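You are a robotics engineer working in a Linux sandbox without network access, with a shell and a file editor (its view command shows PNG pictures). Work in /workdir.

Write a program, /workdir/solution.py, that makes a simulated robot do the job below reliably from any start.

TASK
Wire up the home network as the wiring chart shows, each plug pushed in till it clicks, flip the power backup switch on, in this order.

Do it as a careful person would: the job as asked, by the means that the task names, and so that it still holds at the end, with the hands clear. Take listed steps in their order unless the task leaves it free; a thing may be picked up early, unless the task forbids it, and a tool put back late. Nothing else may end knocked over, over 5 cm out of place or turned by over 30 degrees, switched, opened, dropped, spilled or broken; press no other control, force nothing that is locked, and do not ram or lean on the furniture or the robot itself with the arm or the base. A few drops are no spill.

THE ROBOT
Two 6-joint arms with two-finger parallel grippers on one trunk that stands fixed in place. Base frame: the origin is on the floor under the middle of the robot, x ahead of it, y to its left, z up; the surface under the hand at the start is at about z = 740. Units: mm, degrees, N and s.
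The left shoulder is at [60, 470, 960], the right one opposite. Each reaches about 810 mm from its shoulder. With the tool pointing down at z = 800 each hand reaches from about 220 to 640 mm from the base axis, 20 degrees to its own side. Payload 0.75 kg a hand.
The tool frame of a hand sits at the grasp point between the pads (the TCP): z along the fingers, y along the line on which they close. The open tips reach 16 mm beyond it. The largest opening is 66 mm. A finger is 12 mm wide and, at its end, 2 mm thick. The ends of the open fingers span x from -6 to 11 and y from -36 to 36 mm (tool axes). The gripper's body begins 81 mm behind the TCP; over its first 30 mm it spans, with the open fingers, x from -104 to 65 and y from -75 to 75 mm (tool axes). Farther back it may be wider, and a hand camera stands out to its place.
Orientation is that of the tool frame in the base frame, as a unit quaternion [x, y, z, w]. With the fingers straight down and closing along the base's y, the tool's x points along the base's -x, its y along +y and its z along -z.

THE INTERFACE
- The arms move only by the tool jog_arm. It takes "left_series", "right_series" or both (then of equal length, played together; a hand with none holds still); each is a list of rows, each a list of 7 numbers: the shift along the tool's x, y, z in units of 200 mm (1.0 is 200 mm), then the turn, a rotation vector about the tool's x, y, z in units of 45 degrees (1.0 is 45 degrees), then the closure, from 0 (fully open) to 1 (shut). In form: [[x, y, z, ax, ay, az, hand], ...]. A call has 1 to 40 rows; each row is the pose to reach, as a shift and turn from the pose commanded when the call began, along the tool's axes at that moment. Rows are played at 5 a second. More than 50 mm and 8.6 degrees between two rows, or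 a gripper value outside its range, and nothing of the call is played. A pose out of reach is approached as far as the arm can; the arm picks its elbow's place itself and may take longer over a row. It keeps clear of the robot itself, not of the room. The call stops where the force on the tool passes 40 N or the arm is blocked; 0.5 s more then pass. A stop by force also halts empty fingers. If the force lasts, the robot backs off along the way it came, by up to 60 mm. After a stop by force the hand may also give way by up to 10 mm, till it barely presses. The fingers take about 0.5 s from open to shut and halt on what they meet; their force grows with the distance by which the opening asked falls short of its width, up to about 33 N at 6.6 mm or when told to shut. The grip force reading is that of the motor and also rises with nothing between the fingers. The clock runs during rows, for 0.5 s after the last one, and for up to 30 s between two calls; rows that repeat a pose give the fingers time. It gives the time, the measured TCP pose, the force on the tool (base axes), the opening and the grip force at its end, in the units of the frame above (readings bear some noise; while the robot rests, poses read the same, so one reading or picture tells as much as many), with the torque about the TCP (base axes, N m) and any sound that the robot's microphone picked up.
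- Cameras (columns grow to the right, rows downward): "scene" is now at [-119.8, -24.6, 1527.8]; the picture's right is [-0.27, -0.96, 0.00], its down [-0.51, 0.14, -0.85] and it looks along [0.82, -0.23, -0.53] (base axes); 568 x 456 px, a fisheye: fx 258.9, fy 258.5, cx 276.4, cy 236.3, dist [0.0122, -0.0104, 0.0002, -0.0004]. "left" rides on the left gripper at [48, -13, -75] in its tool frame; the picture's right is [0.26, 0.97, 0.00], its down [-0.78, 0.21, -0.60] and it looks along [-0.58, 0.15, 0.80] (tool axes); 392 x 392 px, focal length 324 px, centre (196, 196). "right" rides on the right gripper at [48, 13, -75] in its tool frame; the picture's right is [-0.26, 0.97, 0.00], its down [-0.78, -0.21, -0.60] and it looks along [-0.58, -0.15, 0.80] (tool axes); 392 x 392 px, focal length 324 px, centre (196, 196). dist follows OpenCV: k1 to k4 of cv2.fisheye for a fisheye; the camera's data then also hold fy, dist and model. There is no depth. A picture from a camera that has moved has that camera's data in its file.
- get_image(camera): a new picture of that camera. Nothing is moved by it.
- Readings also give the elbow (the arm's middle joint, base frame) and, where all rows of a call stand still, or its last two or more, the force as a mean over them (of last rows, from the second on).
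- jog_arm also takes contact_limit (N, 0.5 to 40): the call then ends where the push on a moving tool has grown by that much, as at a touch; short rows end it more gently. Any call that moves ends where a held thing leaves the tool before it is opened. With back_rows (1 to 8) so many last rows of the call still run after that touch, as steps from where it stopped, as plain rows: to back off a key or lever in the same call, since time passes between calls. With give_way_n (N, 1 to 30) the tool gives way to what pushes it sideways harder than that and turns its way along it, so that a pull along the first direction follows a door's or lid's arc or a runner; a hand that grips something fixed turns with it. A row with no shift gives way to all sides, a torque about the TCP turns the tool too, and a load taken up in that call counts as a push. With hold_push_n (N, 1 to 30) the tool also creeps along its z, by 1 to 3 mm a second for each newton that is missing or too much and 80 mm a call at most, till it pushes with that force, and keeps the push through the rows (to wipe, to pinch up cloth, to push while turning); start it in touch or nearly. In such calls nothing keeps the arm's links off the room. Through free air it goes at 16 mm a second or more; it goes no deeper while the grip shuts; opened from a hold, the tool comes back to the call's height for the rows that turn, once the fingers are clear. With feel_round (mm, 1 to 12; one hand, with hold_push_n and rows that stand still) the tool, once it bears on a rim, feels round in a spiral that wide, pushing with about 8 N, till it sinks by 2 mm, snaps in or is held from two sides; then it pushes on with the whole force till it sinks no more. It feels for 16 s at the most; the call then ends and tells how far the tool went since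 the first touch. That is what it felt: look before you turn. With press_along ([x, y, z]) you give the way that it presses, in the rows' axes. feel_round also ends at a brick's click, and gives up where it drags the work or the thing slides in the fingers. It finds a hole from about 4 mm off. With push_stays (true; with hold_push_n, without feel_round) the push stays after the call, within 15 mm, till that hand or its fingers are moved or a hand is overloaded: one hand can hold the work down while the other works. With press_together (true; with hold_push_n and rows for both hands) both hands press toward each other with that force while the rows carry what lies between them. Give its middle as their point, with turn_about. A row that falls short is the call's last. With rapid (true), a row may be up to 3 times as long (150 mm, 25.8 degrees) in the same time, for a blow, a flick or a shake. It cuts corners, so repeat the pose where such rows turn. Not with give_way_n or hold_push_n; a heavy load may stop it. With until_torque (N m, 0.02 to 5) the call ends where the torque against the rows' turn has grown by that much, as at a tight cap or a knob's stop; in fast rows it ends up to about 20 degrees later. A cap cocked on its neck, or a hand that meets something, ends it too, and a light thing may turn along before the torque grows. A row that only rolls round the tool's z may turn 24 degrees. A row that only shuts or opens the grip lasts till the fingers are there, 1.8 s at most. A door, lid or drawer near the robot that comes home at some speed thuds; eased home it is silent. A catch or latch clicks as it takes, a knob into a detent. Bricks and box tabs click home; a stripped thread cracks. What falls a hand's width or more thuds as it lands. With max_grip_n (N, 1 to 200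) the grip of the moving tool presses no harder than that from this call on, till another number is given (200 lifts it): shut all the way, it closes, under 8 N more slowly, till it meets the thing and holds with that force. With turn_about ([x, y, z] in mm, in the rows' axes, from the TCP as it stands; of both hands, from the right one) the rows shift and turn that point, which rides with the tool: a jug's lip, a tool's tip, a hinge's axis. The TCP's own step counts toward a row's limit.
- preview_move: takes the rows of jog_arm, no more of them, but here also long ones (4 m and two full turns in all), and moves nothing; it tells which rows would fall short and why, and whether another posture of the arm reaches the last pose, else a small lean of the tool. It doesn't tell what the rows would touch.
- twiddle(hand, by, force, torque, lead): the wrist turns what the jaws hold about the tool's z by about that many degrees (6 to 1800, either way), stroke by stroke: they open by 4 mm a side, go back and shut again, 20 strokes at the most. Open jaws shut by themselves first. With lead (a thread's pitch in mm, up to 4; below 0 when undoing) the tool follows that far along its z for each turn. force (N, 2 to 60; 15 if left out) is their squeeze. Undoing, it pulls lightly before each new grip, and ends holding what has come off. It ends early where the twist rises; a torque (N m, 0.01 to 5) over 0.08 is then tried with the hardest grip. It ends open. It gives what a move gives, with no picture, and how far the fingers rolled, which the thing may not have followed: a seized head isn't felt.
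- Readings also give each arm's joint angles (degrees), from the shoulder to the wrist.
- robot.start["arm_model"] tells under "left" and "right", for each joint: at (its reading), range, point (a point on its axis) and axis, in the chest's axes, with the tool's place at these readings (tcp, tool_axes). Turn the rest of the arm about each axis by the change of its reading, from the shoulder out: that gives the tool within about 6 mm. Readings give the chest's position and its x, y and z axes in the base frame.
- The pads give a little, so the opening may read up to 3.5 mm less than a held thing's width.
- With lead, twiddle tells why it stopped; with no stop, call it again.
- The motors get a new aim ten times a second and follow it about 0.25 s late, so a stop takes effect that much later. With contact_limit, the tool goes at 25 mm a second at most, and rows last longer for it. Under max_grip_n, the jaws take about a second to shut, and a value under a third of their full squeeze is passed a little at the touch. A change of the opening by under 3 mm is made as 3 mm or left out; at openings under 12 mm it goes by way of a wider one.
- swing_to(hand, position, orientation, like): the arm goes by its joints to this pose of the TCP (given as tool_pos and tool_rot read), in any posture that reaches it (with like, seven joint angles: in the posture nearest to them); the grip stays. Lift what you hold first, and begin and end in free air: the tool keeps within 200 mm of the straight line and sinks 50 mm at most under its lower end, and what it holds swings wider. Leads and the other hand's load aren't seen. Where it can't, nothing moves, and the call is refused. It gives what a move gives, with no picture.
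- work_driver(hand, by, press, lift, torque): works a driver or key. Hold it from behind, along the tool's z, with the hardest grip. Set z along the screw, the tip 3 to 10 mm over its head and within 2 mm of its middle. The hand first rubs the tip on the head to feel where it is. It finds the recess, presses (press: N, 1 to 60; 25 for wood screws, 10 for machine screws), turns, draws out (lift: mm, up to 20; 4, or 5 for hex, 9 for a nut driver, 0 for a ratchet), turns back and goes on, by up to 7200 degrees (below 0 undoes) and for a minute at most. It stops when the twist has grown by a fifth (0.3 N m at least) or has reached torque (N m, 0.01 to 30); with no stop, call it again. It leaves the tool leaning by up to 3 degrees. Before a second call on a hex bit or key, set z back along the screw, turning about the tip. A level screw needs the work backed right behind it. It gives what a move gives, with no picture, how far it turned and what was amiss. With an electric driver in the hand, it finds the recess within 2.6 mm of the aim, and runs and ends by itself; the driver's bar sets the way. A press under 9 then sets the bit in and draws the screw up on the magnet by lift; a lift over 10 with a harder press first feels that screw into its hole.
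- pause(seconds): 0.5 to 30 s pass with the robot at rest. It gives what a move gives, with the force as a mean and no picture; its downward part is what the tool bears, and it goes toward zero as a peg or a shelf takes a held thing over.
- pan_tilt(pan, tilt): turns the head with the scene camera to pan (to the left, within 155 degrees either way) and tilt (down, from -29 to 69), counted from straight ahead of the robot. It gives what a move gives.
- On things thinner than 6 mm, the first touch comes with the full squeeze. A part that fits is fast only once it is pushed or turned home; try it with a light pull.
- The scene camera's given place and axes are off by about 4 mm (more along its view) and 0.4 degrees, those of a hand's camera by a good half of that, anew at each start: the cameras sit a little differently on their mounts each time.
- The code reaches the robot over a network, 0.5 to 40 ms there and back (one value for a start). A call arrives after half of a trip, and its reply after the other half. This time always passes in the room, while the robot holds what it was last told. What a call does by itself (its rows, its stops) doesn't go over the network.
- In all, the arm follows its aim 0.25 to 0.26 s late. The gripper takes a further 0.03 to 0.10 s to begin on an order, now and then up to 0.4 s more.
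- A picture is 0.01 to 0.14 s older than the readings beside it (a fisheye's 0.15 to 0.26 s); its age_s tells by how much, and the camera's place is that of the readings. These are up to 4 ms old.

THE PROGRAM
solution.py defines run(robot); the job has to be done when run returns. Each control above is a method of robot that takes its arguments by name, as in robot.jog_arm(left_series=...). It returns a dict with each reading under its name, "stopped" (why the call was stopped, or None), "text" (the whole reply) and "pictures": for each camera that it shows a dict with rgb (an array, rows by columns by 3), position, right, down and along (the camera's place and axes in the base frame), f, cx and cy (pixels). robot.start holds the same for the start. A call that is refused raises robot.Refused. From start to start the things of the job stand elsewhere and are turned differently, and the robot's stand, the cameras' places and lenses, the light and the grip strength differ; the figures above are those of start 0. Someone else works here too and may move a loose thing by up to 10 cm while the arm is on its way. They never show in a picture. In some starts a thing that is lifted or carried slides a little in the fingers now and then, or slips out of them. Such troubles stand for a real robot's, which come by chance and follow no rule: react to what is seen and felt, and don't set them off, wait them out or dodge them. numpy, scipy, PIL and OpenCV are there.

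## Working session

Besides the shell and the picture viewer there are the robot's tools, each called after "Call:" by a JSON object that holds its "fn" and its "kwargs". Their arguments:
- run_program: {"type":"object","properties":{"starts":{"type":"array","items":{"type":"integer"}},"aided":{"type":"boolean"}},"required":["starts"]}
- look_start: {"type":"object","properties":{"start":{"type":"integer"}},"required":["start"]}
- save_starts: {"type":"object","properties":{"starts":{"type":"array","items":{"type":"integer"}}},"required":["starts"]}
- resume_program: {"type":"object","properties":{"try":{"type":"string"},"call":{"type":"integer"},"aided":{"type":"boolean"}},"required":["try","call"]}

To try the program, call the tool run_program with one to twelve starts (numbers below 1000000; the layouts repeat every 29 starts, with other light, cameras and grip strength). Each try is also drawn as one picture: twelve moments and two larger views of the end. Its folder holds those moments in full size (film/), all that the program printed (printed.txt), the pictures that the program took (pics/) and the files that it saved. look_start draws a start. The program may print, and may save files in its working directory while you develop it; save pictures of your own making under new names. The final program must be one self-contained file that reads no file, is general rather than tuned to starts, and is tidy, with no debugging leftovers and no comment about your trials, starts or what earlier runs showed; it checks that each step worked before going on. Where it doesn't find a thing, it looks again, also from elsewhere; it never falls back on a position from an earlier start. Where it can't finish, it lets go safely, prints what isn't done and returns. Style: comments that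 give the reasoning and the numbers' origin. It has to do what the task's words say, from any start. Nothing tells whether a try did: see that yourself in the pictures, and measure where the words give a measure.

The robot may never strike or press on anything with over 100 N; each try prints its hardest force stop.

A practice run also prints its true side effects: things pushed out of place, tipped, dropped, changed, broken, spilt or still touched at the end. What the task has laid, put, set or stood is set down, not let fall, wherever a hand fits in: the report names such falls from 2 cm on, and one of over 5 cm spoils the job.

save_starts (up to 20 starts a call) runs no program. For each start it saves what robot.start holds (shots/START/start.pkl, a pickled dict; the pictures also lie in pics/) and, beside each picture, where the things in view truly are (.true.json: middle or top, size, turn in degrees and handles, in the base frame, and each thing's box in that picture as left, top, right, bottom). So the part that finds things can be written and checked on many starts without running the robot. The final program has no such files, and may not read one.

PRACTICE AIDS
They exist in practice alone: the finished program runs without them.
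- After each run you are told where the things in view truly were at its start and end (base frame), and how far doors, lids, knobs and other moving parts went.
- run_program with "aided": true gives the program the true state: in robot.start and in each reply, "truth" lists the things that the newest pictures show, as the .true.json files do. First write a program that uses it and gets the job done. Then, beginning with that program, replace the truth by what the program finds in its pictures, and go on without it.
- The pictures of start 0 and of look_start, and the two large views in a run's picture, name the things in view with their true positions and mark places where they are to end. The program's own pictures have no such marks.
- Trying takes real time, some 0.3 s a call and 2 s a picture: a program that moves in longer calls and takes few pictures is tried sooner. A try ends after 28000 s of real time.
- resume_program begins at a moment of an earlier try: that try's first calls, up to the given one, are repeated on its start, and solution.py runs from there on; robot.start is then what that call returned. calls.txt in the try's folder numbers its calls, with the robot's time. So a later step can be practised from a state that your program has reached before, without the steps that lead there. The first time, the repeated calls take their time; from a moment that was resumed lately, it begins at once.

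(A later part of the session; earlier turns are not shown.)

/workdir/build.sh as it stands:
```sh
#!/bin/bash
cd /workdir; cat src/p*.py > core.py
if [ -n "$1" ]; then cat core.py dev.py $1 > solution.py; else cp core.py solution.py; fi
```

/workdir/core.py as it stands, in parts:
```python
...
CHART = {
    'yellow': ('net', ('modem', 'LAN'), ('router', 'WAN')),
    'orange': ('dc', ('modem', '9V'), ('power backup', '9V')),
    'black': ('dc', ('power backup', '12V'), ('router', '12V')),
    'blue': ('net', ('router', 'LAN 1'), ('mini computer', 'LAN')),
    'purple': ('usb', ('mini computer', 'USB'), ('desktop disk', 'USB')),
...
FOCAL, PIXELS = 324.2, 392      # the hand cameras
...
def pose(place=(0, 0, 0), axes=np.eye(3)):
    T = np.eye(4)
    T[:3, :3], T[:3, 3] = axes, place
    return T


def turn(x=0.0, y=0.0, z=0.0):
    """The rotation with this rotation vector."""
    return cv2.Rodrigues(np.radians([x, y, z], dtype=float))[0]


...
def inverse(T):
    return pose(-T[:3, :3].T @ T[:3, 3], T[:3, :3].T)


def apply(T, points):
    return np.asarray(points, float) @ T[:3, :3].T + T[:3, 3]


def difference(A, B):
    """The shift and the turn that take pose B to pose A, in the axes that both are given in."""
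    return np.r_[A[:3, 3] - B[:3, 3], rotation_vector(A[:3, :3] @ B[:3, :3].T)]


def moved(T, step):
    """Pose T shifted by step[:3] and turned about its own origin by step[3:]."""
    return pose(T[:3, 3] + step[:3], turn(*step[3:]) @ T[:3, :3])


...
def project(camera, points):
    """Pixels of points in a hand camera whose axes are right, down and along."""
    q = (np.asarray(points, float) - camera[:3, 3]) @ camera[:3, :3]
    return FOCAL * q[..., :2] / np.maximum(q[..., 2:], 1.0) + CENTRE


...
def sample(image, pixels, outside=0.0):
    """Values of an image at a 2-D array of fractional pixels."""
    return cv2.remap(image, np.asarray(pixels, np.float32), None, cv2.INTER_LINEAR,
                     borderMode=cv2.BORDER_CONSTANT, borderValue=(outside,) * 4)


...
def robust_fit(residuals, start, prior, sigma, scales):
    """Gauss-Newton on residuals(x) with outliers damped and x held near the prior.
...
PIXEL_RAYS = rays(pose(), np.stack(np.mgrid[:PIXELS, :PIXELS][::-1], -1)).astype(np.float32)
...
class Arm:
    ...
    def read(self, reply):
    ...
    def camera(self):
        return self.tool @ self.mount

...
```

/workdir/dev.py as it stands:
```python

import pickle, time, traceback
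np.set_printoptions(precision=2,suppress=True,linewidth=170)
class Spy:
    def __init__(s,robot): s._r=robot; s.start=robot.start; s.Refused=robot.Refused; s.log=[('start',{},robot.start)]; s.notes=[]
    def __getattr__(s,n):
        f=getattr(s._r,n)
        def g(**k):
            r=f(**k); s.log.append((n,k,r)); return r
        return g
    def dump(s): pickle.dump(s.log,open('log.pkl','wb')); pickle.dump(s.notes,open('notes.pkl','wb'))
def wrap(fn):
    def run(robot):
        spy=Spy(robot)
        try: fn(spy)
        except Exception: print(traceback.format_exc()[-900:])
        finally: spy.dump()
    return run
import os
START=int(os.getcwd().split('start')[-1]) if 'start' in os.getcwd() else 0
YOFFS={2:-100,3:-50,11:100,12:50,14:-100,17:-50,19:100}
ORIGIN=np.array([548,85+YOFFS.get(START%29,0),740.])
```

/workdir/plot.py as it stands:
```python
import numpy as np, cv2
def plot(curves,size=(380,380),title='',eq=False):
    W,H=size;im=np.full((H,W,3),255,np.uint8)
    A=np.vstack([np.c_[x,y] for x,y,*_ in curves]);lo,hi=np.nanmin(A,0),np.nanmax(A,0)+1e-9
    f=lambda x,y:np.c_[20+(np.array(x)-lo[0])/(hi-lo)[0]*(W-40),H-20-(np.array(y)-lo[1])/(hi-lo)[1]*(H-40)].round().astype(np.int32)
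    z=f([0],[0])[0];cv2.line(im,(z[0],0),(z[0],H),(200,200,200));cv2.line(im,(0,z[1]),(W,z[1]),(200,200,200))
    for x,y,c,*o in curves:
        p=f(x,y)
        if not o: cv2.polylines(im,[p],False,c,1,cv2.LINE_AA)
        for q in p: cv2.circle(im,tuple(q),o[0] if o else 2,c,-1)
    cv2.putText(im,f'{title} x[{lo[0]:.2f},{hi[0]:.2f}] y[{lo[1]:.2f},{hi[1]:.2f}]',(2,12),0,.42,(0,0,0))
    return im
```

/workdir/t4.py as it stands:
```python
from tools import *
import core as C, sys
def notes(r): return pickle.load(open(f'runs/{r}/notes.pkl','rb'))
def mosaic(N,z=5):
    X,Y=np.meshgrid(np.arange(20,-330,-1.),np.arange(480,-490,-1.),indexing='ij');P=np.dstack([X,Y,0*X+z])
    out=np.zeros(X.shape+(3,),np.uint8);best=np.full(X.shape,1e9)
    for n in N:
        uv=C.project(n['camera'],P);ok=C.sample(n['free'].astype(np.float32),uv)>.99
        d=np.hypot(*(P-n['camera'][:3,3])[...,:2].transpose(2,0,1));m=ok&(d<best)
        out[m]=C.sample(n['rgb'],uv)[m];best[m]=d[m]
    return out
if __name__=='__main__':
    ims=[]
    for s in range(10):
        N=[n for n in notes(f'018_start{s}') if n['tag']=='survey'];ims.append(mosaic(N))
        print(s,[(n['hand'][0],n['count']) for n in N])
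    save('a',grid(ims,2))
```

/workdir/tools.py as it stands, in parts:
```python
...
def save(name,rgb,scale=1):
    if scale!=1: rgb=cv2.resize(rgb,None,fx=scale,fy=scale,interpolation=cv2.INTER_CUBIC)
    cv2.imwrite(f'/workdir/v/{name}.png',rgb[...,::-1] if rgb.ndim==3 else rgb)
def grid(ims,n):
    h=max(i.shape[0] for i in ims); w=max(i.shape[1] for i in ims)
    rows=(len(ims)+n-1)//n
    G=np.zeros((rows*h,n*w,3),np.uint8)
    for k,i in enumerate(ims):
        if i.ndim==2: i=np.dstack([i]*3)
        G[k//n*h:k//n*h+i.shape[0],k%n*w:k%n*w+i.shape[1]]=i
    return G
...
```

View /workdir/v/a.png

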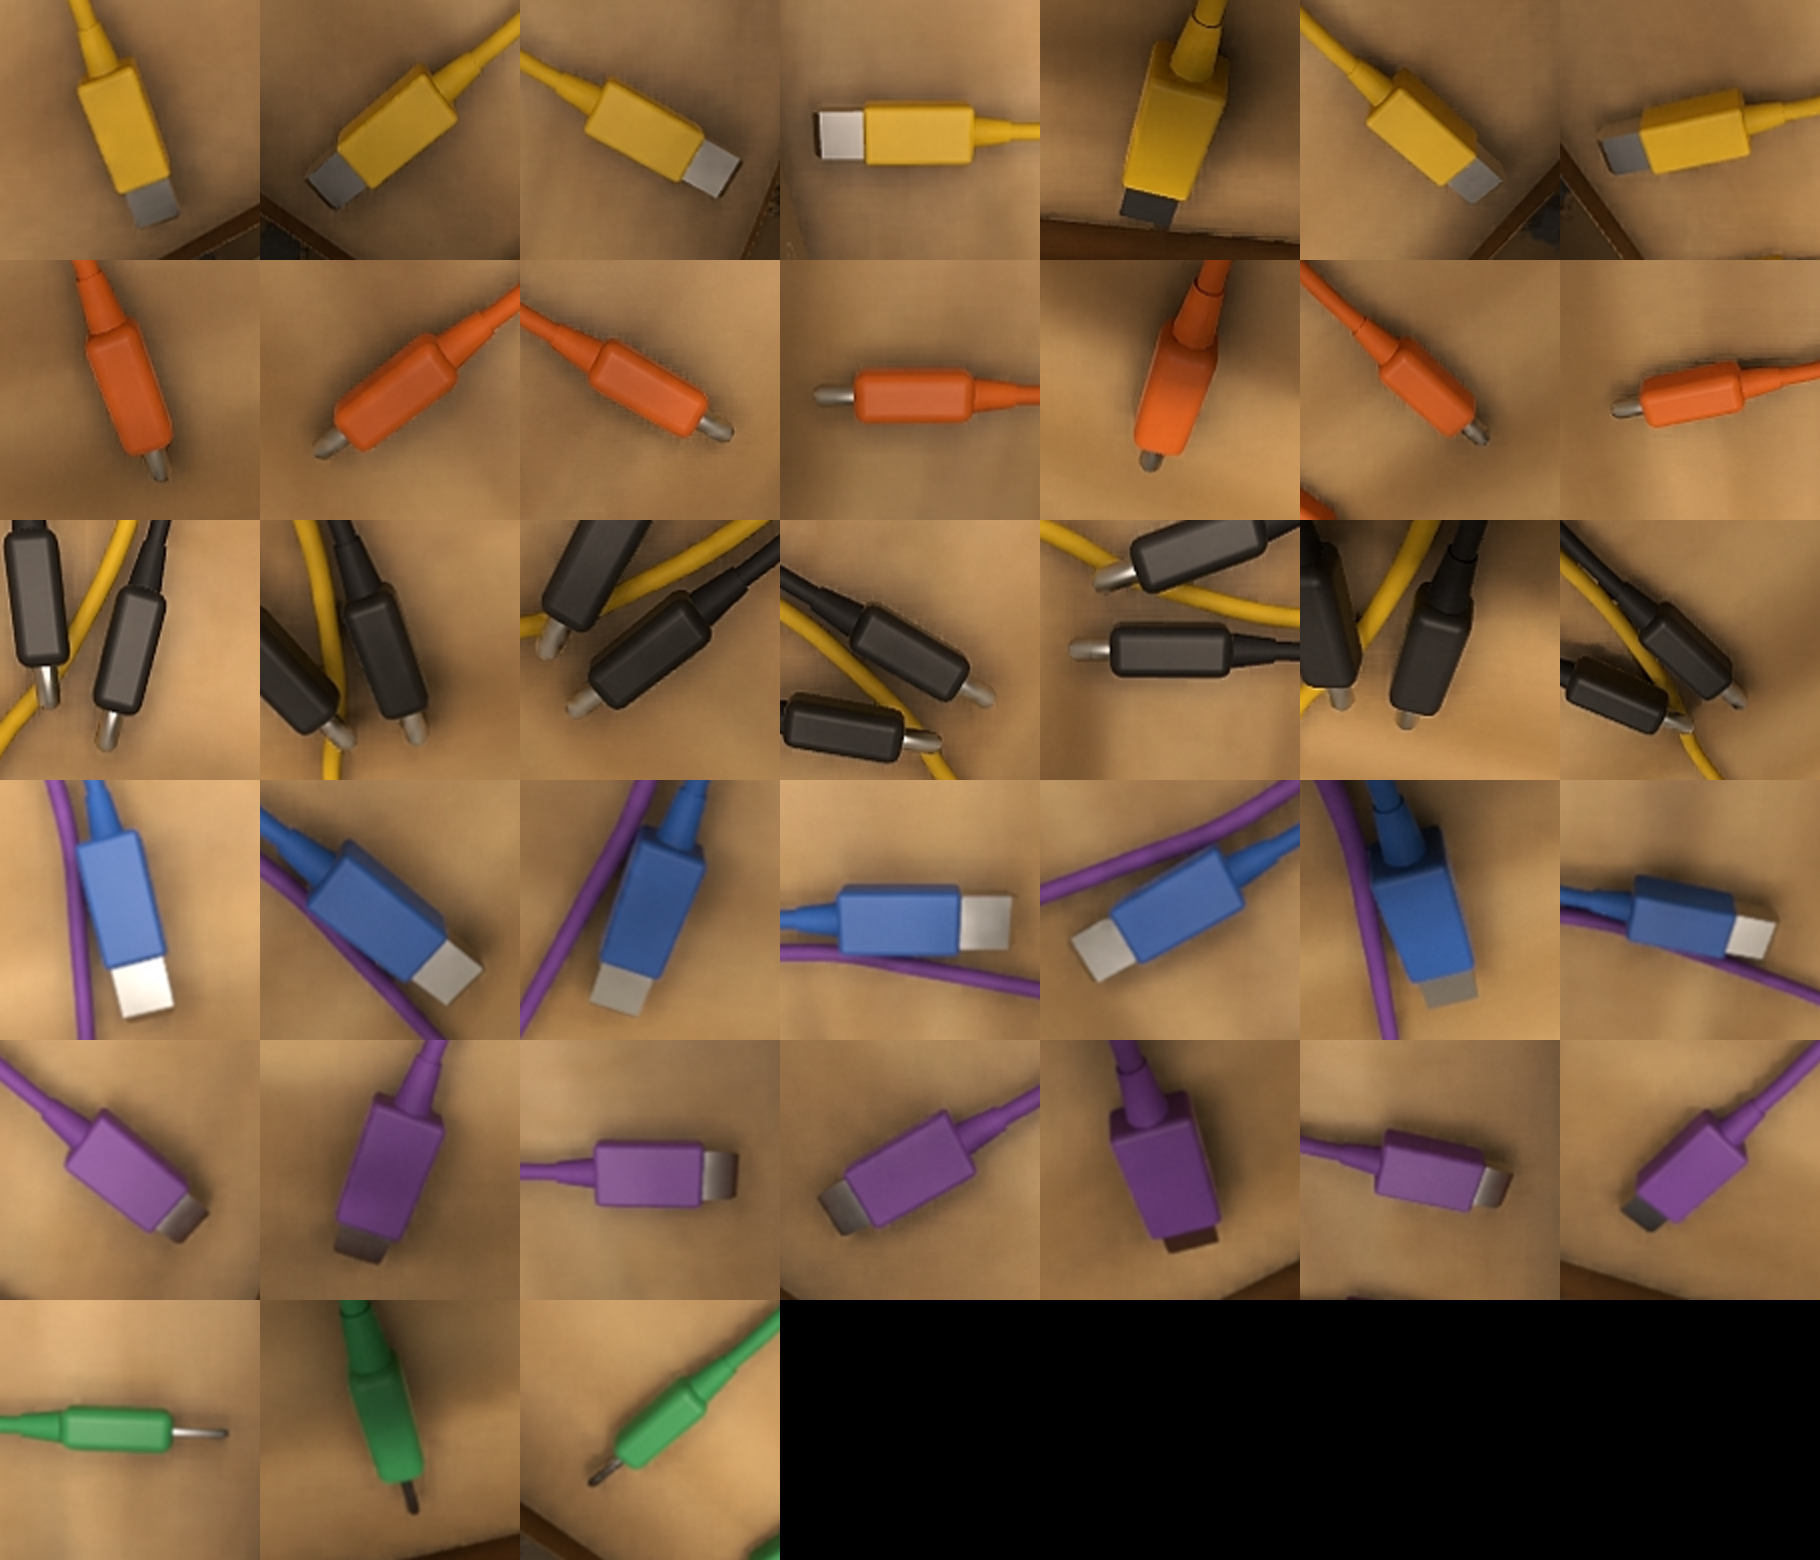

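```bash
cd /workdir && cat > t6.py <<'EOF'
from t4 import *
from plot import plot
COL=dict(yellow=(200,170,0),orange=(255,90,0),black=(0,0,0),blue=(0,80,255),purple=(150,0,200),green=(0,160,0),table=(200,200,200))
NOSE=dict(yellow=13,blue=13,orange=10,black=10,purple=9,green=14)
def tpose(t,origin):
    c=t['name'].split()[0]
    return C.pose(t['centre']-origin,C.turn(z=t['yaw']+90)@C.turn(y=90-t['tilt']))@C.pose((-(NOSE[c]-12)/2,0,0))
def tablemask(n):
    r=C.PIXEL_RAYS@n['camera'][:3,:3].T;e=n['camera'][:3,3]
    P=e+r*(-e[2]/np.minimum(r[...,2:],-1e-3))
    return n['free']&(P[...,0]<-6)&(P[...,0]>-320)&(P[...,1]>-450)&(P[...,1]<480)
if __name__=='__main__':
  S={c:[] for c in COL};rng=np.random.default_rng(0);T=[]
  for s in range(10):
    for n in notes(f'018_start{s}'):
        m=tablemask(n);im=n['rgb'].astype(np.float32);tab=np.median(im[m],0);T.append(tab)
        f=lambda p:np.log((p+8)/(tab+8))
        S['table'].append(f(im[m][rng.integers(m.sum(),size=150)]))
        for t in n['truth']:
            if t['name'].endswith('plug'):
                P=C.apply(tpose(t,n['origin']),rng.uniform(-1,1,(25,3))*[10,3,3]);u=C.project(n['camera'],P).round().astype(int)
                u=u[(u>=0).all(1)&(u<392).all(1)];u=u[n['free'][u[:,1],u[:,0]]]
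                S[t['name'].split()[0]].append(f(im[u[:,1],u[:,0]]))
  S={c:np.vstack(v) for c,v in S.items()};pickle.dump(S,open('col.pkl','wb'))
  T=np.array(T);print(np.percentile(T[:,1],[0,50,100]),np.percentile(T[:,0]/T[:,1],[0,50,100]),np.percentile(T[:,2]/T[:,1],[0,50,100]))
  for c,v in S.items(): print(c,np.percentile(np.c_[v[:,0]-v[:,1],v[:,2]-v[:,1],v.mean(1)],[2,50,98],axis=0).T.round(2).tolist())
  a=plot([(v[:,0]-v[:,1],v[:,2]-v[:,1],COL[c],1) for c,v in list(S.items())[::-1]],(800,700),'R-G,B-G')
  b=plot([(v[:,2]-v[:,0],v.mean(1),COL[c],1) for c,v in list(S.items())[::-1]],(800,700),'B-R,L')
  save('a',np.hstack([a,b]))
EOF
python t6.py
```

```text
[ 88. 130. 190.] [1.20979023 1.2907927  1.45871556] [0.54545456 0.6576634  0.74311924]
yellow [[-0.06, -0.01, 0.16], [-1.98, -0.8, -0.46], [-0.96, -0.1, 0.15]]
orange [[0.29, 0.45, 0.65], [-0.93, -0.36, -0.09], [-0.92, -0.22, 0.0]]
black [[-0.21, -0.17, 0.0], [0.06, 0.34, 0.39], [-1.51, -0.8, -0.21]]
blue [[-0.89, -0.58, -0.43], [0.65, 0.82, 0.94], [-0.89, -0.24, 0.12]]
purple [[0.1, 0.21, 0.37], [0.74, 0.91, 1.07], [-0.83, -0.15, 0.08]]
green [[-1.06, -0.91, -0.7], [-0.34, -0.13, -0.03], [-0.97, -0.32, -0.1]]
table [[-0.47, -0.0, 0.22], [-0.51, 0.0, 0.78], [-0.66, -0.01, 0.22]]
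```

View /workdir/v/a.png

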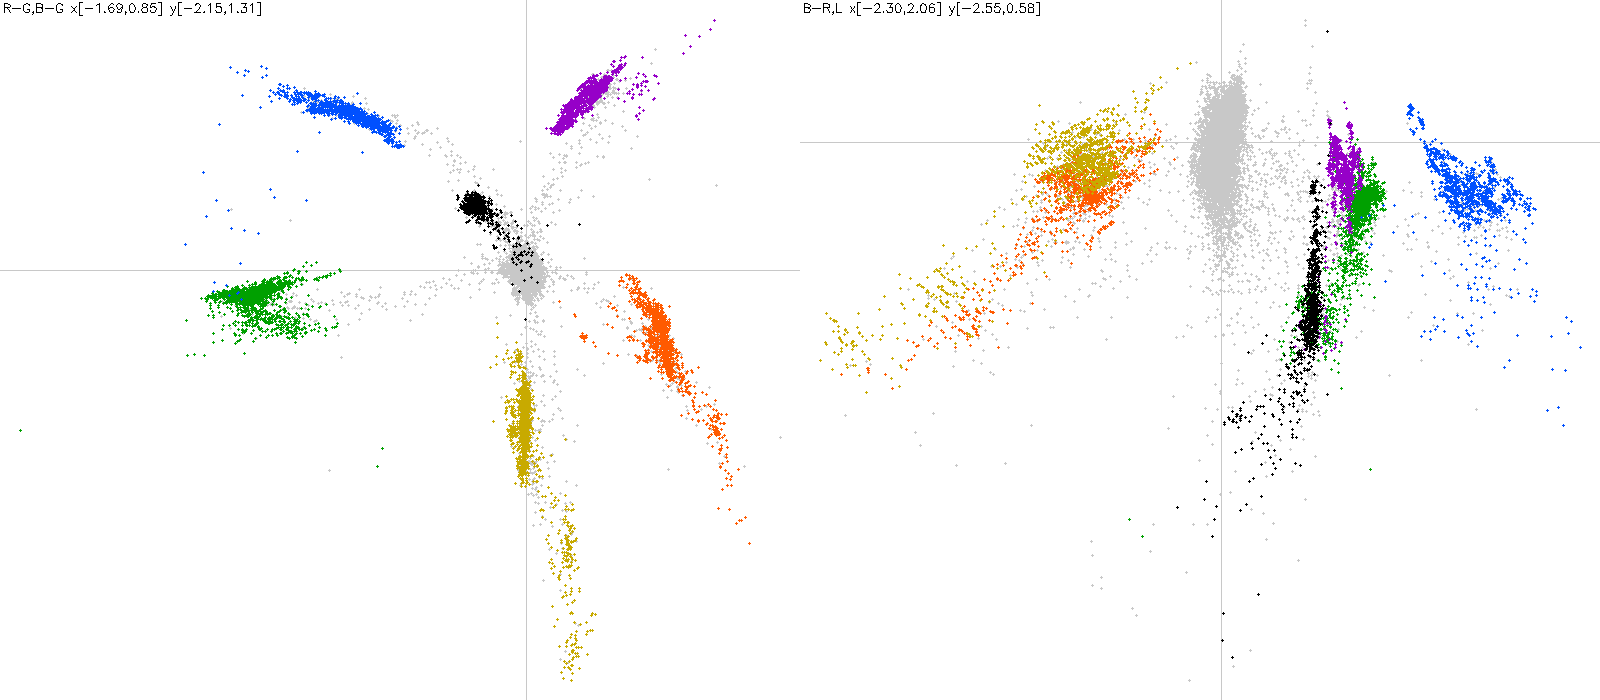

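```bash
cd /workdir && cat > src/p3_plugs.py <<'EOF'

# ------------------------------------------------------------------------------------------------
# Seeing plugs and leads
# ------------------------------------------------------------------------------------------------
# A plug is a rounded box with a metal nose in front and a tapered sleeve behind.  Its frame sits in
# the middle of the box, with x toward the nose.  Sizes come from silhouettes in close pictures.
Shape = namedtuple('Shape', 'width height rounding nose')
SHAPES = {'net': Shape(14, 13, 1.0, 13), 'usb': Shape(16, 10, 1.0, 9),
          'dc': Shape(12, 12, 2.5, 10), 'jack': Shape(10, 10, 2.0, 14)}
BODY, SLEEVE, CABLE = 26.0, 12.0, 4.5
# Each colour relative to the wood, in the plane of log(red / green) and log(blue / green): the
# sector that it falls in (degrees) and how far out it lies.  Shade moves a pixel little in there.
TINTS = {'yellow': (-120, -68, .75), 'orange': (-68, 25, .58), 'purple': (35, 98, .93),
         'blue': (98, 160, 1.15), 'green': (160, 240, .92)}
GREY = np.array([-.17, .34])    # where black plastic and bare metal lie in that plane


def shape_of(colour):
    return SHAPES[CHART[colour][0]]


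def ramp(value, low, high):
    return np.clip((value - low) / (high - low), 0, 1)


def solids(shape):
    """Point clouds whose convex hulls are the plug's body and its sleeve."""
    ball = np.array(np.meshgrid(*[[-1, -.45, -.01, .01, .45, 1]] * 3)).reshape(3, -1).T
    ball = ball[np.abs(ball).max(1) == 1]
    core = np.array([BODY, shape.width, shape.height]) / 2 - shape.rounding
    body = np.sign(ball) * core + shape.rounding * ball / np.linalg.norm(ball, axis=1)[:, None]
    around = np.linspace(0, 2 * np.pi, 24, endpoint=False)
    sleeve = [np.c_[x + 0 * around, radius * np.cos(around), radius * np.sin(around)]
              for x, radius in ((-BODY / 2, 3.8), (-BODY / 2 - SLEEVE, 2.7))]
    return body, np.vstack(sleeve)


def outside_by(pixels, cloud):
    """How far pixels lie outside the convex hull of a cloud of pixels (inside: below zero)."""
    hull = cloud[cv2.convexHull(cloud.astype(np.float32), returnPoints=False)[:, 0]]
    edge = np.roll(hull, -1, 0) - hull
    normal = edge[:, ::-1] * [1, -1] / (np.linalg.norm(edge, axis=1)[:, None] + 1e-9)
    return (pixels @ normal.T - (hull * normal).sum(1)).max(1)


class View:
    """A hand picture with its camera's pose, sorted into the leads' colours."""

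    def __init__(self, rgb, camera, unhidden):
        self.rgb, self.camera, self.unhidden = rgb, camera, unhidden
        way = PIXEL_RAYS @ camera[:3, :3].T
        spot = camera[:3, 3] + way * (camera[2, 3] / np.maximum(-way[..., 2:], 1e-3))
        # The wood reaches from the robot's own plate to the board and to the next bench.
        self.table = unhidden & (spot[..., 0] > -330) & (spot[..., 0] < 2) & (spot[..., 1] > -455)
        smooth = cv2.GaussianBlur(rgb.astype(np.float32), (0, 0), .7) + 8     # 8 tames dark noise
        wood = np.median(smooth[self.table if self.table.sum() > 2000 else unhidden], 0)
        light = np.log(smooth / wood)
        tint = light[..., ::2] - light[..., 1:2]
        hue = (np.degrees(np.arctan2(tint[..., 1], tint[..., 0])) + 120) % 360 - 120
        depth = np.hypot(tint[..., 0], tint[..., 1])
        self.share = {colour: ramp(depth / full, .1, .9) * ramp(hue, low - 6, low + 6)
                      * ramp(hue, high + 6, high - 6) for colour, (low, high, full) in TINTS.items()}
        # Black is what is darker than the wood around it and either grey or very dark.  The wood's
        # own brightness is found by closing over anything narrower than 24 mm.
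        bright = np.where(unhidden, light.mean(-1), -9).astype(np.float32)
        size = int(np.clip(24 * FOCAL / camera[2, 3], 15, 91)) | 1
        darker = cv2.morphologyEx(bright, cv2.MORPH_CLOSE, np.ones((size, size))) - bright
        self.coloured = np.max(list(self.share.values()), 0)
        greyness = ramp(tint @ GREY / (GREY @ GREY), .1, .9)
        self.share['black'] = (np.maximum(greyness * ramp(darker, 0, .3), ramp(darker, .5, 1.1))
                               * ramp(cv2.dilate(self.coloured, None), .7, .4))
        self.clutter = np.max([self.coloured, self.share['black'], greyness], 0)

    def foreign(self, colour):
        """Pixels of other leads, which may lie over a plug of this colour."""
        others = np.max([share for name, share in self.share.items()
                         if name not in (colour, 'black')], 0)
        return cv2.dilate((others > .6).astype(np.uint8), np.ones((5, 5))) > 0

    def at(self, image, points, unseen=0.0):
        """An image of this view, read where a 2-D array of points in the row frame appears."""
        return sample(np.where(self.table, image, unseen).astype(np.float32),
                      project(self.camera, points), unseen)

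    def fit(self, colour, plug, sigma, known, reach=3.0):
        """Fits a plug's silhouette, from a pose up to `reach` mm off and held near it by sigma.

        Only the known pixels count.  Returns the pose and how well it agrees (0 to 1).
        """
        share, parts = self.share[colour], solids(shape_of(colour))
        known = known & ~self.foreign(colour)
        scale = FOCAL / np.linalg.norm(plug[:3, 3] - self.camera[:3, 3])       # pixels per mm

        def outside(pixels, T):
            return np.min([outside_by(pixels, project(self.camera, apply(T, part)))
                           for part in parts], 0)

        def near_body(pixels, T, margin):
            """Leaves out the far end of the sleeve, where the cable goes on."""
            core = project(self.camera, apply(T, np.vstack([parts[0], (-BODY / 2 - 5, 0, 0)])))
            return outside_by(pixels, core) < margin * scale

        edges = []
        for s, k, order in ((share, known, 1), (share.T, known.T, -1)):
            row, column = np.nonzero(((s[:, 1:] > .5) != (s[:, :-1] > .5)) & k[:, 1:] & k[:, :-1])
            a, b = s[row, column], s[row, column + 1]
            edges.append(np.c_[column + (.5 - a) / (b - a), row][:, ::order])
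        edges = np.vstack(edges)
        step = np.zeros(6)
        for margin, scales in ((reach + 4, np.array([1, .7, .5, .35]) * reach * scale),
                               (4, (1.5, 1, .7, .7))):
            near = edges[near_body(edges, plug @ moved(pose(), step), margin)]
            # Neighbouring edge points share their errors: all together count as some 30.
            step = robust_fit(lambda x: outside(near, plug @ moved(pose(), x)), step, np.zeros(6),
                              np.multiply(sigma, np.sqrt(30 / (len(near) + 1))), scales)
        plug = plug @ moved(pose(), step)
        pixels = np.argwhere(known[::2, ::2])[:, ::-1] * 2
        pixels = pixels[np.abs(pixels - project(self.camera, plug[:3, 3])).max(1) < 30 * scale]
        pixels = pixels[near_body(pixels, plug, 3)]
        model, seen = outside(pixels, plug) < 0, share[pixels[:, 1], pixels[:, 0]] > .5
        # At least 200 square mm of it have to show; a pixel here stands for four.
        return plug, (model & seen).sum() / max((model | seen).sum(), 50 * scale ** 2)

    def loose_plugs(self, colour, known):
        """Poses of the plugs of a colour that lie on the table, each with its agreement."""
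        shape = shape_of(colour)
        x, y = np.mgrid[-330:10, -460:520]
        signs = np.where(self.foreign(colour) | ~known, 0, 2 * self.share[colour] - 1)
        plan = self.at(signs, np.dstack([x, y, np.full(x.shape, shape.height / 2)]))
        # Only a plug is 7 mm wide; there its pattern is tried in all directions: the colour on
        # the body and on the sleeve, none of it beside the body and on the nose.
        spots = np.argwhere(cv2.blur(plan, (7, 7))[::2, ::2] > .7)[:2000] * 2
        w = shape.width / 2
        zones = [(np.arange(-11, 12, 2), np.linspace(1.5 - w, w - 1.5, 4), .4),
                 (np.arange(-26, -15, 2), [-1, 1], .15), (np.arange(18, 25, 2), [-3, 0, 3], -.25),
                 (np.arange(-22, 12, 4), [-w - 4, w + 4], -.2)]
        pattern = np.array([(a, b, weight / len(along) / len(across))
                            for along, across, weight in zones for a in along for b in across])
        yaws = np.arange(-180, 180, 10)
        if not len(spots):
            return []
        scores = np.array([sample(plan, (spots[:, None] + pattern[:, :2] @ turn(z=yaw)[:2, :2].T)
                                  [..., ::-1]) @ pattern[:, 2] for yaw in yaws])
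        found = []
        while scores.max() > .55:
            k, n = np.unravel_index(scores.argmax(), scores.shape)
            scores[:, np.linalg.norm(spots - spots[n], axis=1) < 10] = 0
            guess = pose((x[tuple(spots[n])], y[tuple(spots[n])], shape.height / 2), turn(z=yaws[k]))
            plug, agreement = self.fit(colour, guess, (5, 5, .3, .3, 1, 10), known & self.table)
            if agreement > .6 and all(np.linalg.norm((plug - other)[:2, 3]) > 9 for other, _ in found):
                found.append((plug, agreement))
        return found
EOF
./build.sh; cat > t7.py <<'EOF'
from t6 import *
import time
np.set_printoptions(precision=2,suppress=True,linewidth=170)
E={c:[] for c in C.CHART};t0=time.time();cnt=0;bad=[]
for s in range(10):
    for i,n in enumerate(notes(f'018_start{s}')):
        v=C.View(n['rgb'],n['camera'],n['free']);cnt+=1
        for c in C.CHART:
            T=[tpose(t,n['origin']) for t in n['truth'] if t['name'].endswith('plug') and t['name'].startswith(c)]
            F=v.loose_plugs(c,v.unhidden);used=set()
            for p,ag in F:
                d=[np.linalg.norm((p-t)[:2,3]) for t in T]
                if d and min(d)<8: k=int(np.argmin(d));used.add(k);E[c].append(np.r_[C.difference(C.inverse(T[k])@p,C.pose()),ag,n['tag']!='survey'])
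                else: print('extra',s,i,c,p[:2,3],round(ag,2));bad.append((n,p,c))
            for k,t in enumerate(T):
                if k not in used and v.at(np.ones((392,392)),C.apply(t,[[(-15,0,0),(0,0,0),(15,0,0)]])).min()>.9: print('miss',s,i,c,t[:3,3]);bad.append((n,t,c))
print((time.time()-t0)/cnt)
for c,e in E.items():
    e=np.array(e)
    for k in(0,1):
        f=e[e[:,-1]==k];print(c,k,len(f),f.mean(0)[[0,1,2,5,6]],f.std(0)[[0,1,5]],np.abs(f).max(0)[[0,1,5]],f[:,6].min().round(2))
save('a',grid([cv2.resize(cv2.getRectSubPix(n['rgb'],(100,100),tuple(C.project(n['camera'],p[:3,3]))),(200,200)) for n,p,c in bad[:40]],8))
EOF
python t7.py
```

```text
extra 0 0 yellow [-31.24 232.22] 0.76
extra 0 0 yellow [-40.31 231.19] 0.62
extra 0 0 black [-170.7   248.24] 0.69
extra 0 1 yellow [-41.79 171.94] 0.76
extra 0 1 yellow [-32.08 232.21] 0.73
extra 0 2 orange [-102.83   60.47] 0.76
extra 0 2 orange [-97.23  -1.55] 0.74
extra 0 2 green [ -56.12 -113.45] 0.72
extra 0 3 purple [ -31.09 -337.81] 0.71
extra 0 3 green [ -62.31 -112.91] 0.62
extra 0 3 green [ -61.18 -172.7 ] 0.69
extra 0 4 yellow [-46.13 169.  ] 0.69
extra 0 5 yellow [-45.49 170.14] 0.68
extra 0 5 yellow [-35.23 235.08] 0.74
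extra 0 6 yellow [-47.66 169.52] 0.66
extra 0 6 orange [-97.22  -3.93] 0.7
extra 0 7 yellow [-35.39 230.32] 0.65
miss 0 7 yellow [-33.49 169.1    6.  ]
extra 0 8 yellow [-45.74 171.26] 0.69
extra 0 8 yellow [-31.69 231.04] 0.78
extra 0 9 yellow [-44.07 171.9 ] 0.68
extra 0 9 green [ -56.11 -112.46] 0.68
extra 0 9 green [ -55.9  -175.29] 0.7
extra 0 10 yellow [-44.68 170.45] 0.67
extra 0 10 yellow [-34.72 235.15] 0.65
extra 0 11 orange [-104.66   58.53] 0.69
extra 0 12 yellow [-36.74 238.21] 0.63
extra 0 12 yellow [-45.71 176.13] 0.65
extra 0 12 yellow [-14.82 234.85] 0.67
extra 0 12 orange [-104.32   59.47] 0.67
extra 0 13 orange [-98.12  -0.19] 0.68
extra 0 13 orange [-104.36   58.47] 0.71
extra 0 13 green [ -65.46 -181.24] 0.66
extra 0 13 green [ -55.08 -112.12] 0.7
extra 0 14 yellow [-35.86 230.66] 0.68
extra 0 14 yellow [-44.83 171.47] 0.74
extra 0 14 yellow [-199.63  273.96] 0.67
extra 0 14 orange [-105.5    59.39] 0.68
miss 0 14 orange [-91.01  61.1    6.  ]
extra 0 14 black [-172.41  252.7 ] 0.72
extra 0 16 orange [-104.41   61.33] 0.68
extra 0 16 green [ -56.91 -111.64] 0.65
extra 0 17 yellow [-47.31 177.8 ] 0.64
extra 0 17 yellow [-32.76 231.82] 0.71
extra 0 17 yellow [-24.2  175.56] 0.61
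extra 0 17 orange [-104.43   59.41] 0.68
extra 0 17 orange [-124.69  525.65] 0.72
extra 0 17 orange [-75.98 527.17] 0.73
extra 0 17 orange [-98.32 516.2 ] 0.77
extra 0 17 black [-160.18  263.88] 0.71
extra 0 18 yellow [-31.75 231.8 ] 0.79
extra 0 18 black [-169.23  250.14] 0.77
miss 0 18 black [-155.    275.98    6.  ]
miss 0 18 black [-160.05  253.33   10.  ]
extra 0 19 yellow [-32.91 232.07] 0.77
extra 0 19 black [-170.96  249.64] 0.69
extra 0 20 orange [-77.52 511.45] 0.78
extra 0 20 black [-167.99  277.72] 0.67
extra 0 21 orange [-117.     54.49] 0.62
extra 0 21 black [-171.79  249.89] 0.69
extra 0 22 black [-176.32  247.37] 0.63
extra 0 22 black [-167.81  277.3 ] 0.71
extra 0 22 black [-222.08  496.03] 0.9
extra 0 23 yellow [-37.31 232.91] 0.77
extra 0 23 black [-165.63  276.88] 0.66
extra 0 24 yellow [-38.19 233.38] 0.66
extra 0 24 orange [-103.15   60.32] 0.73
extra 0 24 orange [-96.86  -7.19] 0.67
extra 0 24 black [-171.91  248.8 ] 0.66
extra 0 24 black [-168.61  273.39] 0.82
extra 0 24 green [ -58.76 -175.99] 0.61
extra 0 25 orange [-121.82  515.77] 0.71
extra 0 25 orange [-77.   514.22] 0.72
extra 0 25 orange [-99.37 505.28] 0.67
extra 0 25 orange [-86.23 507.34] 0.71
extra 0 25 orange [-110.65  509.49] 0.73
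extra 0 25 black [-165.23  275.88] 0.79
extra 0 26 purple [ -51.57 -324.72] 0.66
extra 0 26 purple [ -73.21 -386.26] 0.71
extra 0 27 blue [-164.04 -216.16] 0.65
extra 0 27 blue [-170.37 -277.  ] 0.81
miss 0 27 blue [-150.5  -215.94    6.  ]
extra 0 27 purple [ -50.41 -328.91] 0.73
extra 0 27 green [ -56.8  -175.21] 0.74
extra 0 28 orange [-96.56  -1.8 ] 0.73
extra 0 28 green [ -54.68 -113.1 ] 0.79
extra 0 28 green [ -56.36 -175.64] 0.71
miss 0 29 blue [-157.5  -276.94    6.  ]
extra 0 29 purple [ -53.25 -330.22] 0.68
extra 0 30 blue [-168.48 -278.  ] 0.81
extra 0 31 blue [-168.04 -274.22] 0.7
extra 0 31 blue [-140.29 -214.68] 0.62
extra 0 31 green [ -33.31 -110.01] 0.72
extra 0 32 blue [-169.53 -275.61] 0.68
extra 0 32 purple [ -71.79 -387.85] 0.77
extra 0 33 blue [-161.66 -215.71] 0.66
extra 0 33 blue [-168.25 -274.23] 0.71
extra 0 33 green [ -55.24 -174.72] 0.71
extra 0 34 purple [ -55.19 -329.53] 0.61
extra 0 34 purple [ -51.08 -396.96] 0.69
extra 0 35 purple [ -50.2  -330.31] 0.78
extra 0 36 yellow [-26.74 180.95] 0.92
extra 0 36 orange [-101.97   -3.63] 0.6
extra 0 36 blue [-168.28 -273.43] 0.69
extra 0 36 green [ -43.56 -173.02] 0.9
extra 0 36 green [ -57.28 -113.46] 0.63
extra 0 37 purple [ -54.96 -330.3 ] 0.65
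extra 0 38 purple [ -51.65 -329.12] 0.7
extra 0 39 purple [ -54.39 -329.74] 0.68
extra 0 39 purple [ -75.77 -388.53] 0.69
extra 0 40 purple [ -51.86 -325.24] 0.68
extra 0 41 purple [ -72.91 -386.35] 0.71
extra 0 42 purple [ -74.65 -385.13] 0.67
extra 0 42 purple [ -53.58 -325.71] 0.62
extra 0 43 purple [ -52.44 -328.52] 0.68
extra 0 44 purple [ -75.09 -382.47] 0.65
extra 0 44 green [ -58.09 -175.94] 0.7
extra 0 45 green [ -55.13 -175.66] 0.71
extra 0 46 green [ -56.31 -174.9 ] 0.7
extra 0 46 green [ -54.62 -112.87] 0.7
extra 1 0 black [-75.9 250.2] 0.67
extra 1 0 black [-92.49 309.77] 0.65
extra 1 1 yellow [-126.71  101.84] 0.7
extra 1 1 yellow [-139.75  162.58] 0.69
extra 1 1 black [-73.98 246.89] 0.7
extra 1 2 yellow [-104.48  106.44] 0.62
extra 1 2 orange [-102.5     3.63] 0.69
extra 1 2 orange [-103.92   63.12] 0.7
extra 1 3 blue [-123.2  -241.84] 0.62
extra 1 3 green [-135.82  -88.71] 0.73
extra 1 4 purple [ -56.81 -414.31] 0.72
extra 1 4 purple [ -80.69 -359.99] 0.68
extra 1 5 blue [-118.72 -242.49] 0.68
extra 1 5 blue [-136.01 -302.75] 0.71
extra 1 5 purple [ -80.66 -357.09] 0.71
extra 1 6 green [-138.73  -89.07] 0.71
extra 1 6 green [-150.21 -148.32] 0.76
extra 2 1 yellow [-92.18 144.17] 0.7
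extra 2 1 yellow [-108.05   87.57] 0.71
extra 2 2 yellow [-113.48   85.22] 0.61
extra 2 2 yellow [-72.05 146.59] 0.9
extra 2 2 orange [-67.31 -30.06] 0.65
extra 2 3 purple [ -41.81 -380.85] 0.72
extra 2 3 purple [ -60.27 -324.28] 0.7
extra 2 4 blue [-129.8  -228.58] 0.7
extra 2 4 blue [-130.99 -290.88] 0.66
extra 2 4 purple [ -42.81 -380.98] 0.75
extra 2 4 purple [ -60.77 -321.41] 0.71
extra 2 4 green [ -78.32 -181.39] 0.71
extra 2 5 orange [-59.34 -30.42] 0.74
extra 2 5 green [ -56.33 -123.37] 0.72
extra 2 5 green [ -78.43 -181.54] 0.73
extra 2 6 yellow [-89.09 143.96] 0.74
extra 2 6 orange [-59.19 -30.32] 0.78
extra 3 0 black [-80.27 219.42] 0.7
extra 3 1 yellow [-114.88  102.49] 0.66
extra 3 1 yellow [-112.57  161.75] 0.68
extra 3 1 black [-82.3  213.92] 0.6
extra 3 2 orange [-47.31 -38.51] 0.7
extra 3 2 orange [-81.19  12.72] 0.74
extra 3 3 blue [ -38.59 -323.69] 0.71
extra 3 3 purple [-189.91 -399.52] 0.65
extra 3 3 purple [-191.95 -337.34] 0.67
extra 3 4 blue [ -36.95 -322.45] 0.74
extra 3 4 blue [ -49.03 -253.81] 0.71
extra 3 4 purple [-191.74 -338.  ] 0.67
extra 3 4 purple [-185.89 -396.67] 0.71
extra 3 4 green [ -64.78 -176.8 ] 0.68
extra 3 5 orange [-47.38 -38.91] 0.75
extra 3 5 green [ -67.07 -174.23] 0.63
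extra 3 5 green [ -86.99 -141.09] 0.68
extra 4 0 black [-122.42  285.85] 0.67
extra 4 1 yellow [-77.92 129.6 ] 0.73
extra 4 1 black [-133.95  228.19] 0.65
extra 4 2 orange [-126.2   -10.97] 0.68
extra 4 2 orange [-116.2    47.77] 0.7
extra 4 2 green [-120.18  -64.79] 0.69
extra 4 3 green [-113.48 -127.36] 0.75
extra 4 3 green [-116.47  -66.19] 0.77
extra 4 3 green [-125.9   -67.47] 0.62
extra 4 4 purple [-132.03 -328.8 ] 0.67
extra 4 4 purple [-128.99 -391.39] 0.67
extra 4 5 blue [-185.52 -283.31] 0.67
miss 4 5 blue [-163.49 -221.92    6.  ]
extra 4 5 purple [-130.41 -330.03] 0.69
extra 4 6 blue [-181.63 -283.59] 0.78
extra 4 6 green [-116.53 -127.51] 0.76
extra 4 6 green [-118.91  -65.36] 0.73
extra 5 0 yellow [-81.23 249.12] 0.7
extra 5 0 black [-188.06  275.71] 0.66
extra 5 1 yellow [-71.68 188.69] 0.7
extra 5 1 yellow [-62.12 254.91] 0.65
extra 5 1 black [-176.14  218.53] 0.62
extra 5 2 orange [-91.69 -47.43] 0.72
extra 5 2 orange [-111.97    8.46] 0.68
extra 5 2 green [ -64.77 -118.42] 0.65
extra 5 3 orange [-97.46 -52.28] 0.63
extra 5 3 blue [-148.2  -197.03] 0.73
extra 5 3 blue [-159.2  -191.74] 0.61
miss 5 3 blue [-142.4 -202.7    6. ]
extra 5 3 green [ -49.88 -176.81] 0.72
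extra 5 3 green [ -60.74 -117.16] 0.71
extra 5 4 blue [-189.7  -246.84] 0.7
miss 5 4 blue [-180.4 -251.7    6. ]
extra 5 4 purple [ -54.56 -364.38] 0.71
extra 5 4 purple [ -74.98 -420.53] 0.71
extra 5 5 blue [-191.86 -245.52] 0.65
extra 5 5 purple [ -52.99 -363.35] 0.74
extra 5 5 green [ -55.3  -179.15] 0.73
extra 5 6 orange [-89.74 -48.77] 0.72
extra 5 6 blue [-187.54 -244.71] 0.71
extra 5 6 blue [-151.39 -193.35] 0.65
miss 5 6 blue [-142.4 -202.7    6. ]
extra 5 6 green [ -62.66 -116.86] 0.74
extra 5 6 green [ -53.71 -176.73] 0.71
extra 6 0 black [-84.6  364.27] 0.68
extra 6 0 black [-35.56 320.46] 0.6
extra 6 1 yellow [-101.94  120.93] 0.7
extra 6 1 yellow [-118.79  178.32] 0.68
extra 6 2 orange [-29.43  -8.41] 0.78
extra 6 2 orange [-60.93  44.63] 0.83
extra 6 3 green [ -73.66 -148.23] 0.68
extra 6 3 green [ -46.71 -204.43] 0.7
extra 6 4 purple [-145.65 -358.95] 0.66
extra 6 4 purple [-154.16 -424.19] 0.67
extra 6 5 blue [-177.67 -173.82] 0.68
extra 6 5 purple [-145.02 -359.17] 0.68
extra 6 5 green [ -47.64 -205.53] 0.74
extra 6 6 blue [-166.84 -108.57] 0.7
extra 6 6 blue [-177.15 -173.16] 0.7
extra 6 6 green [ -46.31 -202.91] 0.71
extra 6 6 green [ -76.49 -148.2 ] 0.66
extra 7 0 black [-175.41  244.56] 0.67
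extra 7 1 yellow [-56.08 196.13] 0.68
extra 7 1 yellow [-88.19 142.13] 0.68
extra 7 1 black [-158.02  155.68] 0.65
extra 7 2 orange [-139.99  -21.79] 0.76
extra 7 2 orange [-148.53   41.69] 0.69
extra 7 3 blue [ -36.57 -195.34] 0.77
miss 7 3 blue [ -28.5  -195.97    6.  ]
extra 7 3 green [-84.17 -93.07] 0.71
extra 7 3 green [-122.44 -141.98] 0.69
extra 7 4 purple [-198.01 -334.76] 0.67
extra 7 4 purple [-199.86 -396.71] 0.68
extra 7 5 blue [ -37.2  -196.04] 0.75
extra 7 5 purple [-198.31 -338.03] 0.65
extra 7 5 purple [-198.47 -396.52] 0.7
extra 7 6 green [-84.48 -87.68] 0.67
extra 7 6 green [-122.53 -137.37] 0.64
extra 8 0 black [-126.99  339.11] 0.64
extra 8 0 black [-132.67  277.47] 0.61
extra 8 1 yellow [-83.03  88.65] 0.69
extra 8 1 yellow [-84.05 151.2 ] 0.67
extra 8 2 yellow [-81.9   86.98] 0.72
extra 8 2 orange [-98.48   8.95] 0.67
extra 8 2 orange [-90.23 -50.2 ] 0.74
extra 8 3 orange [-92.97 -49.65] 0.81
extra 8 3 orange [-65.91 -47.7 ] 0.66
extra 8 3 blue [-153.34 -189.96] 0.61
extra 8 4 purple [-134.01 -338.8 ] 0.68
extra 8 4 purple [-151.31 -398.99] 0.65
extra 8 5 blue [-163.62 -249.58] 0.68
extra 8 5 purple [-133.16 -340.31] 0.68
extra 8 5 green [ -43.53 -197.72] 0.75
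extra 8 6 orange [-90.99 -52.45] 0.69
extra 8 6 blue [-147.78 -187.65] 0.71
extra 8 6 green [ -42.85 -194.77] 0.7
extra 8 6 green [ -70.84 -139.61] 0.74
extra 9 0 black [-28.42 382.05] 0.63
extra 9 0 black [-60.9  329.58] 0.63
extra 9 1 yellow [-140.53  128.43] 0.68
extra 9 2 orange [-54.26 -42.81] 0.72
extra 9 2 orange [-84.18   8.49] 0.69
extra 9 2 green [ -86.44 -112.54] 0.7
extra 9 3 orange [-58.93 -45.21] 0.71
extra 9 3 blue [-127.89 -218.39] 0.8
extra 9 3 purple [ -49.14 -332.97] 0.66
extra 9 3 green [ -84.79 -112.59] 0.66
extra 9 4 purple [ -71.69 -320.93] 0.72
extra 9 4 purple [ -94.83 -375.39] 0.66
extra 9 5 blue [-125.8  -221.09] 0.69
extra 9 5 blue [-141.81 -277.85] 0.72
extra 9 5 purple [ -93.65 -376.6 ] 0.69
extra 9 5 purple [ -70.87 -321.35] 0.71
extra 9 6 orange [-54.35 -46.09] 0.67
miss 9 6 orange [-44.12 -38.53   6.  ]
extra 9 6 blue [-127.8  -217.85] 0.76
extra 9 6 green [ -52.53 -164.43] 0.67
extra 9 6 green [ -86.45 -113.28] 0.71
0.4091742385517467
yellow 0 33 [-1.02  0.5   0.51  0.29  0.95] [0.89 0.5  2.84] [ 2.52  1.71 15.8 ] 0.84
yellow 1 25 [-0.89  0.21  0.6  16.73  0.91] [ 2.22  0.86 61.53] [  6.73   2.38 177.93] 0.78
orange 0 36 [-0.57  0.37 -0.01  0.19  0.94] [0.56 0.46 0.72] [1.29 1.54 1.55] 0.87
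orange 1 15 [-1.    0.14 -0.03  0.01  0.91] [0.66 0.92 1.23] [3.36 1.74 2.84] 0.76
black 0 23 [ 0.62  0.54 -0.2   1.31  0.82] [1.16 0.74 2.64] [3.19 1.94 6.  ] 0.74
black 1 18 [ 0.9   0.47 -2.24  3.66  0.84] [ 3.22  1.74 57.58] [  6.77   4.29 169.81] 0.72
blue 0 32 [-0.55 -0.27  0.3   5.14  0.94] [ 2.01  0.67 52.39] [  7.84   1.55 175.27] 0.76
blue 1 10 [ -0.57  -0.57   0.52 -17.47   0.96] [ 0.56  1.5  53.4 ] [  1.5    2.66 177.65] 0.92
purple 0 34 [-0.46 -0.09  0.01 -0.09  0.94] [0.84 0.44 0.84] [1.83 1.08 2.98] 0.89
purple 1 23 [ 0.07 -1.01 -0.04  5.15  0.93] [ 1.41  0.97 27.63] [  4.68   3.77 134.14] 0.77
green 0 48 [-0.73  0.06 -0.04 -0.31  0.91] [0.52 0.65 1.2 ] [1.86 1.72 2.42] 0.8
green 1 17 [-0.94 -0.79 -0.04  0.85  0.92] [0.9  2.48 1.87] [3.79 5.87 4.77] 0.85
```

```bash
cd /workdir && python - <<'EOF'
s=open('src/p3_plugs.py').read()
a=s.index("        found = []\n        while scores.max()")
s=s[:a]+'''        fits, found = [], []
        while scores.max() > .55 and len(fits) < 12:
            k, n = np.unravel_index(scores.argmax(), scores.shape)
            alike = np.cos(np.radians(yaws - yaws[k])) > 0
            scores[np.ix_(alike, np.linalg.norm(spots - spots[n], axis=1) < 12)] = 0
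            guess = pose((x[tuple(spots[n])], y[tuple(spots[n])], shape.height / 2), turn(z=yaws[k]))
            fits.append(self.fit(colour, guess, (5, 5, .3, .3, 1, 10), known & self.table))
        for plug, agreement in sorted(fits, key=lambda fit: -fit[1]):
            # A plug cut off by the picture's edge could be taken for one that points the other way.
            spine = apply(plug, [[(a, 0, 0) for a in range(-27, 18, 4)]])
            apart = all(np.linalg.norm(apply(inverse(other), spine[0, 3:-1]) / [16, 6, 99], axis=1).min() > 1
                        for other, _ in found)
            if agreement > .6 and apart and self.at(known, spine).min() > .5:
                found.append((plug, agreement))
        return found
'''
open('src/p3_plugs.py','w').write(s)
s=open('t7.py').read()
s=s.replace("else: print('extra',s,i,c,p[:2,3],round(ag,2));bad.append((n,p,c))","elif abs(p[1,3])<480: bad.append((n,p,f'+{s}.{i} {c[:3]} {ag:.2f}'))")
s=s.replace("print('miss',s,i,c,t[:3,3]);bad.append((n,t,c))","bad.append((n,t,f'-{s}.{i} {c[:3]}'))").replace("(-15,0,0),(0,0,0),(15,0,0)","(-29,0,0),(0,0,0),(19,0,0)")
s=s.replace("used.add(k);","used.add(k);e=C.difference(C.inverse(T[k])@p,C.pose());(abs(e[5])>6 or np.abs(e[:2]).max()>3.5) and bad.append((n,p,f'{s}.{i} {ag:.2f} '+str(e[[0,1,5]].round())));")
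s=s[:s.index("save('a'")]+'''
def crop(n,p,c):
    u=C.project(n['camera'],p[:3,3]);im=cv2.resize(cv2.getRectSubPix(n['rgb'],(100,100),tuple(u)),(200,200))
    for part in C.solids(C.SHAPES['dc']): cv2.polylines(im,[cv2.convexHull(((C.project(n['camera'],C.apply(p,part))-u)*2+100).astype(np.int32))],True,(255,255,255))
    cv2.putText(im,c,(2,12),0,.45,(255,255,255));return im
print(len(bad))
save('a',grid([crop(*b) for b in bad[:48]],8))
'''
open('t7.py','w').write(s)
EOF
./build.sh; python t7.py
```

```text
0.4296699502251365
yellow 0 30 [-1.17  0.47  0.52 -5.5   0.95] [ 0.68  0.51 28.3 ] [  2.38   1.71 157.84] 0.79
yellow 1 21 [-0.83  0.24  0.6   0.45  0.94] [0.49 0.72 1.43] [2.12 1.81 3.81] 0.9
orange 0 31 [-0.64  0.39 -0.01  0.13  0.94] [0.54 0.42 0.61] [1.29 1.54 1.29] 0.87
orange 1 12 [-1.37  0.17 -0.03 14.    0.9 ] [ 1.93  0.99 45.96] [  7.74   1.74 166.36] 0.75
black 0 23 [ 0.6   0.5  -0.2   1.17  0.82] [1.17 0.79 2.66] [3.19 1.94 6.  ] 0.74
black 1 16 [ 0.65 -0.12 -2.01 17.78  0.85] [ 2.31  2.05 49.38] [  5.12   4.71 177.15] 0.72
blue 0 33 [ 0.1  -0.28  0.31 -0.22  0.95] [0.9  0.68 0.79] [2.44 1.55 2.3 ] 0.9
blue 1 9 [-0.47 -0.7   0.53  0.32  0.96] [0.49 1.54 0.98] [0.94 2.66 2.29] 0.94
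purple 0 34 [-0.47 -0.04  0.    4.45  0.94] [ 0.84  0.58 25.77] [  1.83   2.12 152.43] 0.79
purple 1 19 [-0.28 -1.09 -0.03 15.36  0.92] [ 1.22  1.2  47.2 ] [  3.46   4.93 177.16] 0.81
green 0 45 [-0.75  0.1  -0.03 -0.23  0.91] [0.5  0.61 1.05] [1.86 1.72 2.2 ] 0.8
green 1 15 [ -0.65  -0.83  -0.05 -10.38   0.91] [ 0.78  2.78 40.53] [  1.81   6.51 161.74] 0.79
37
```

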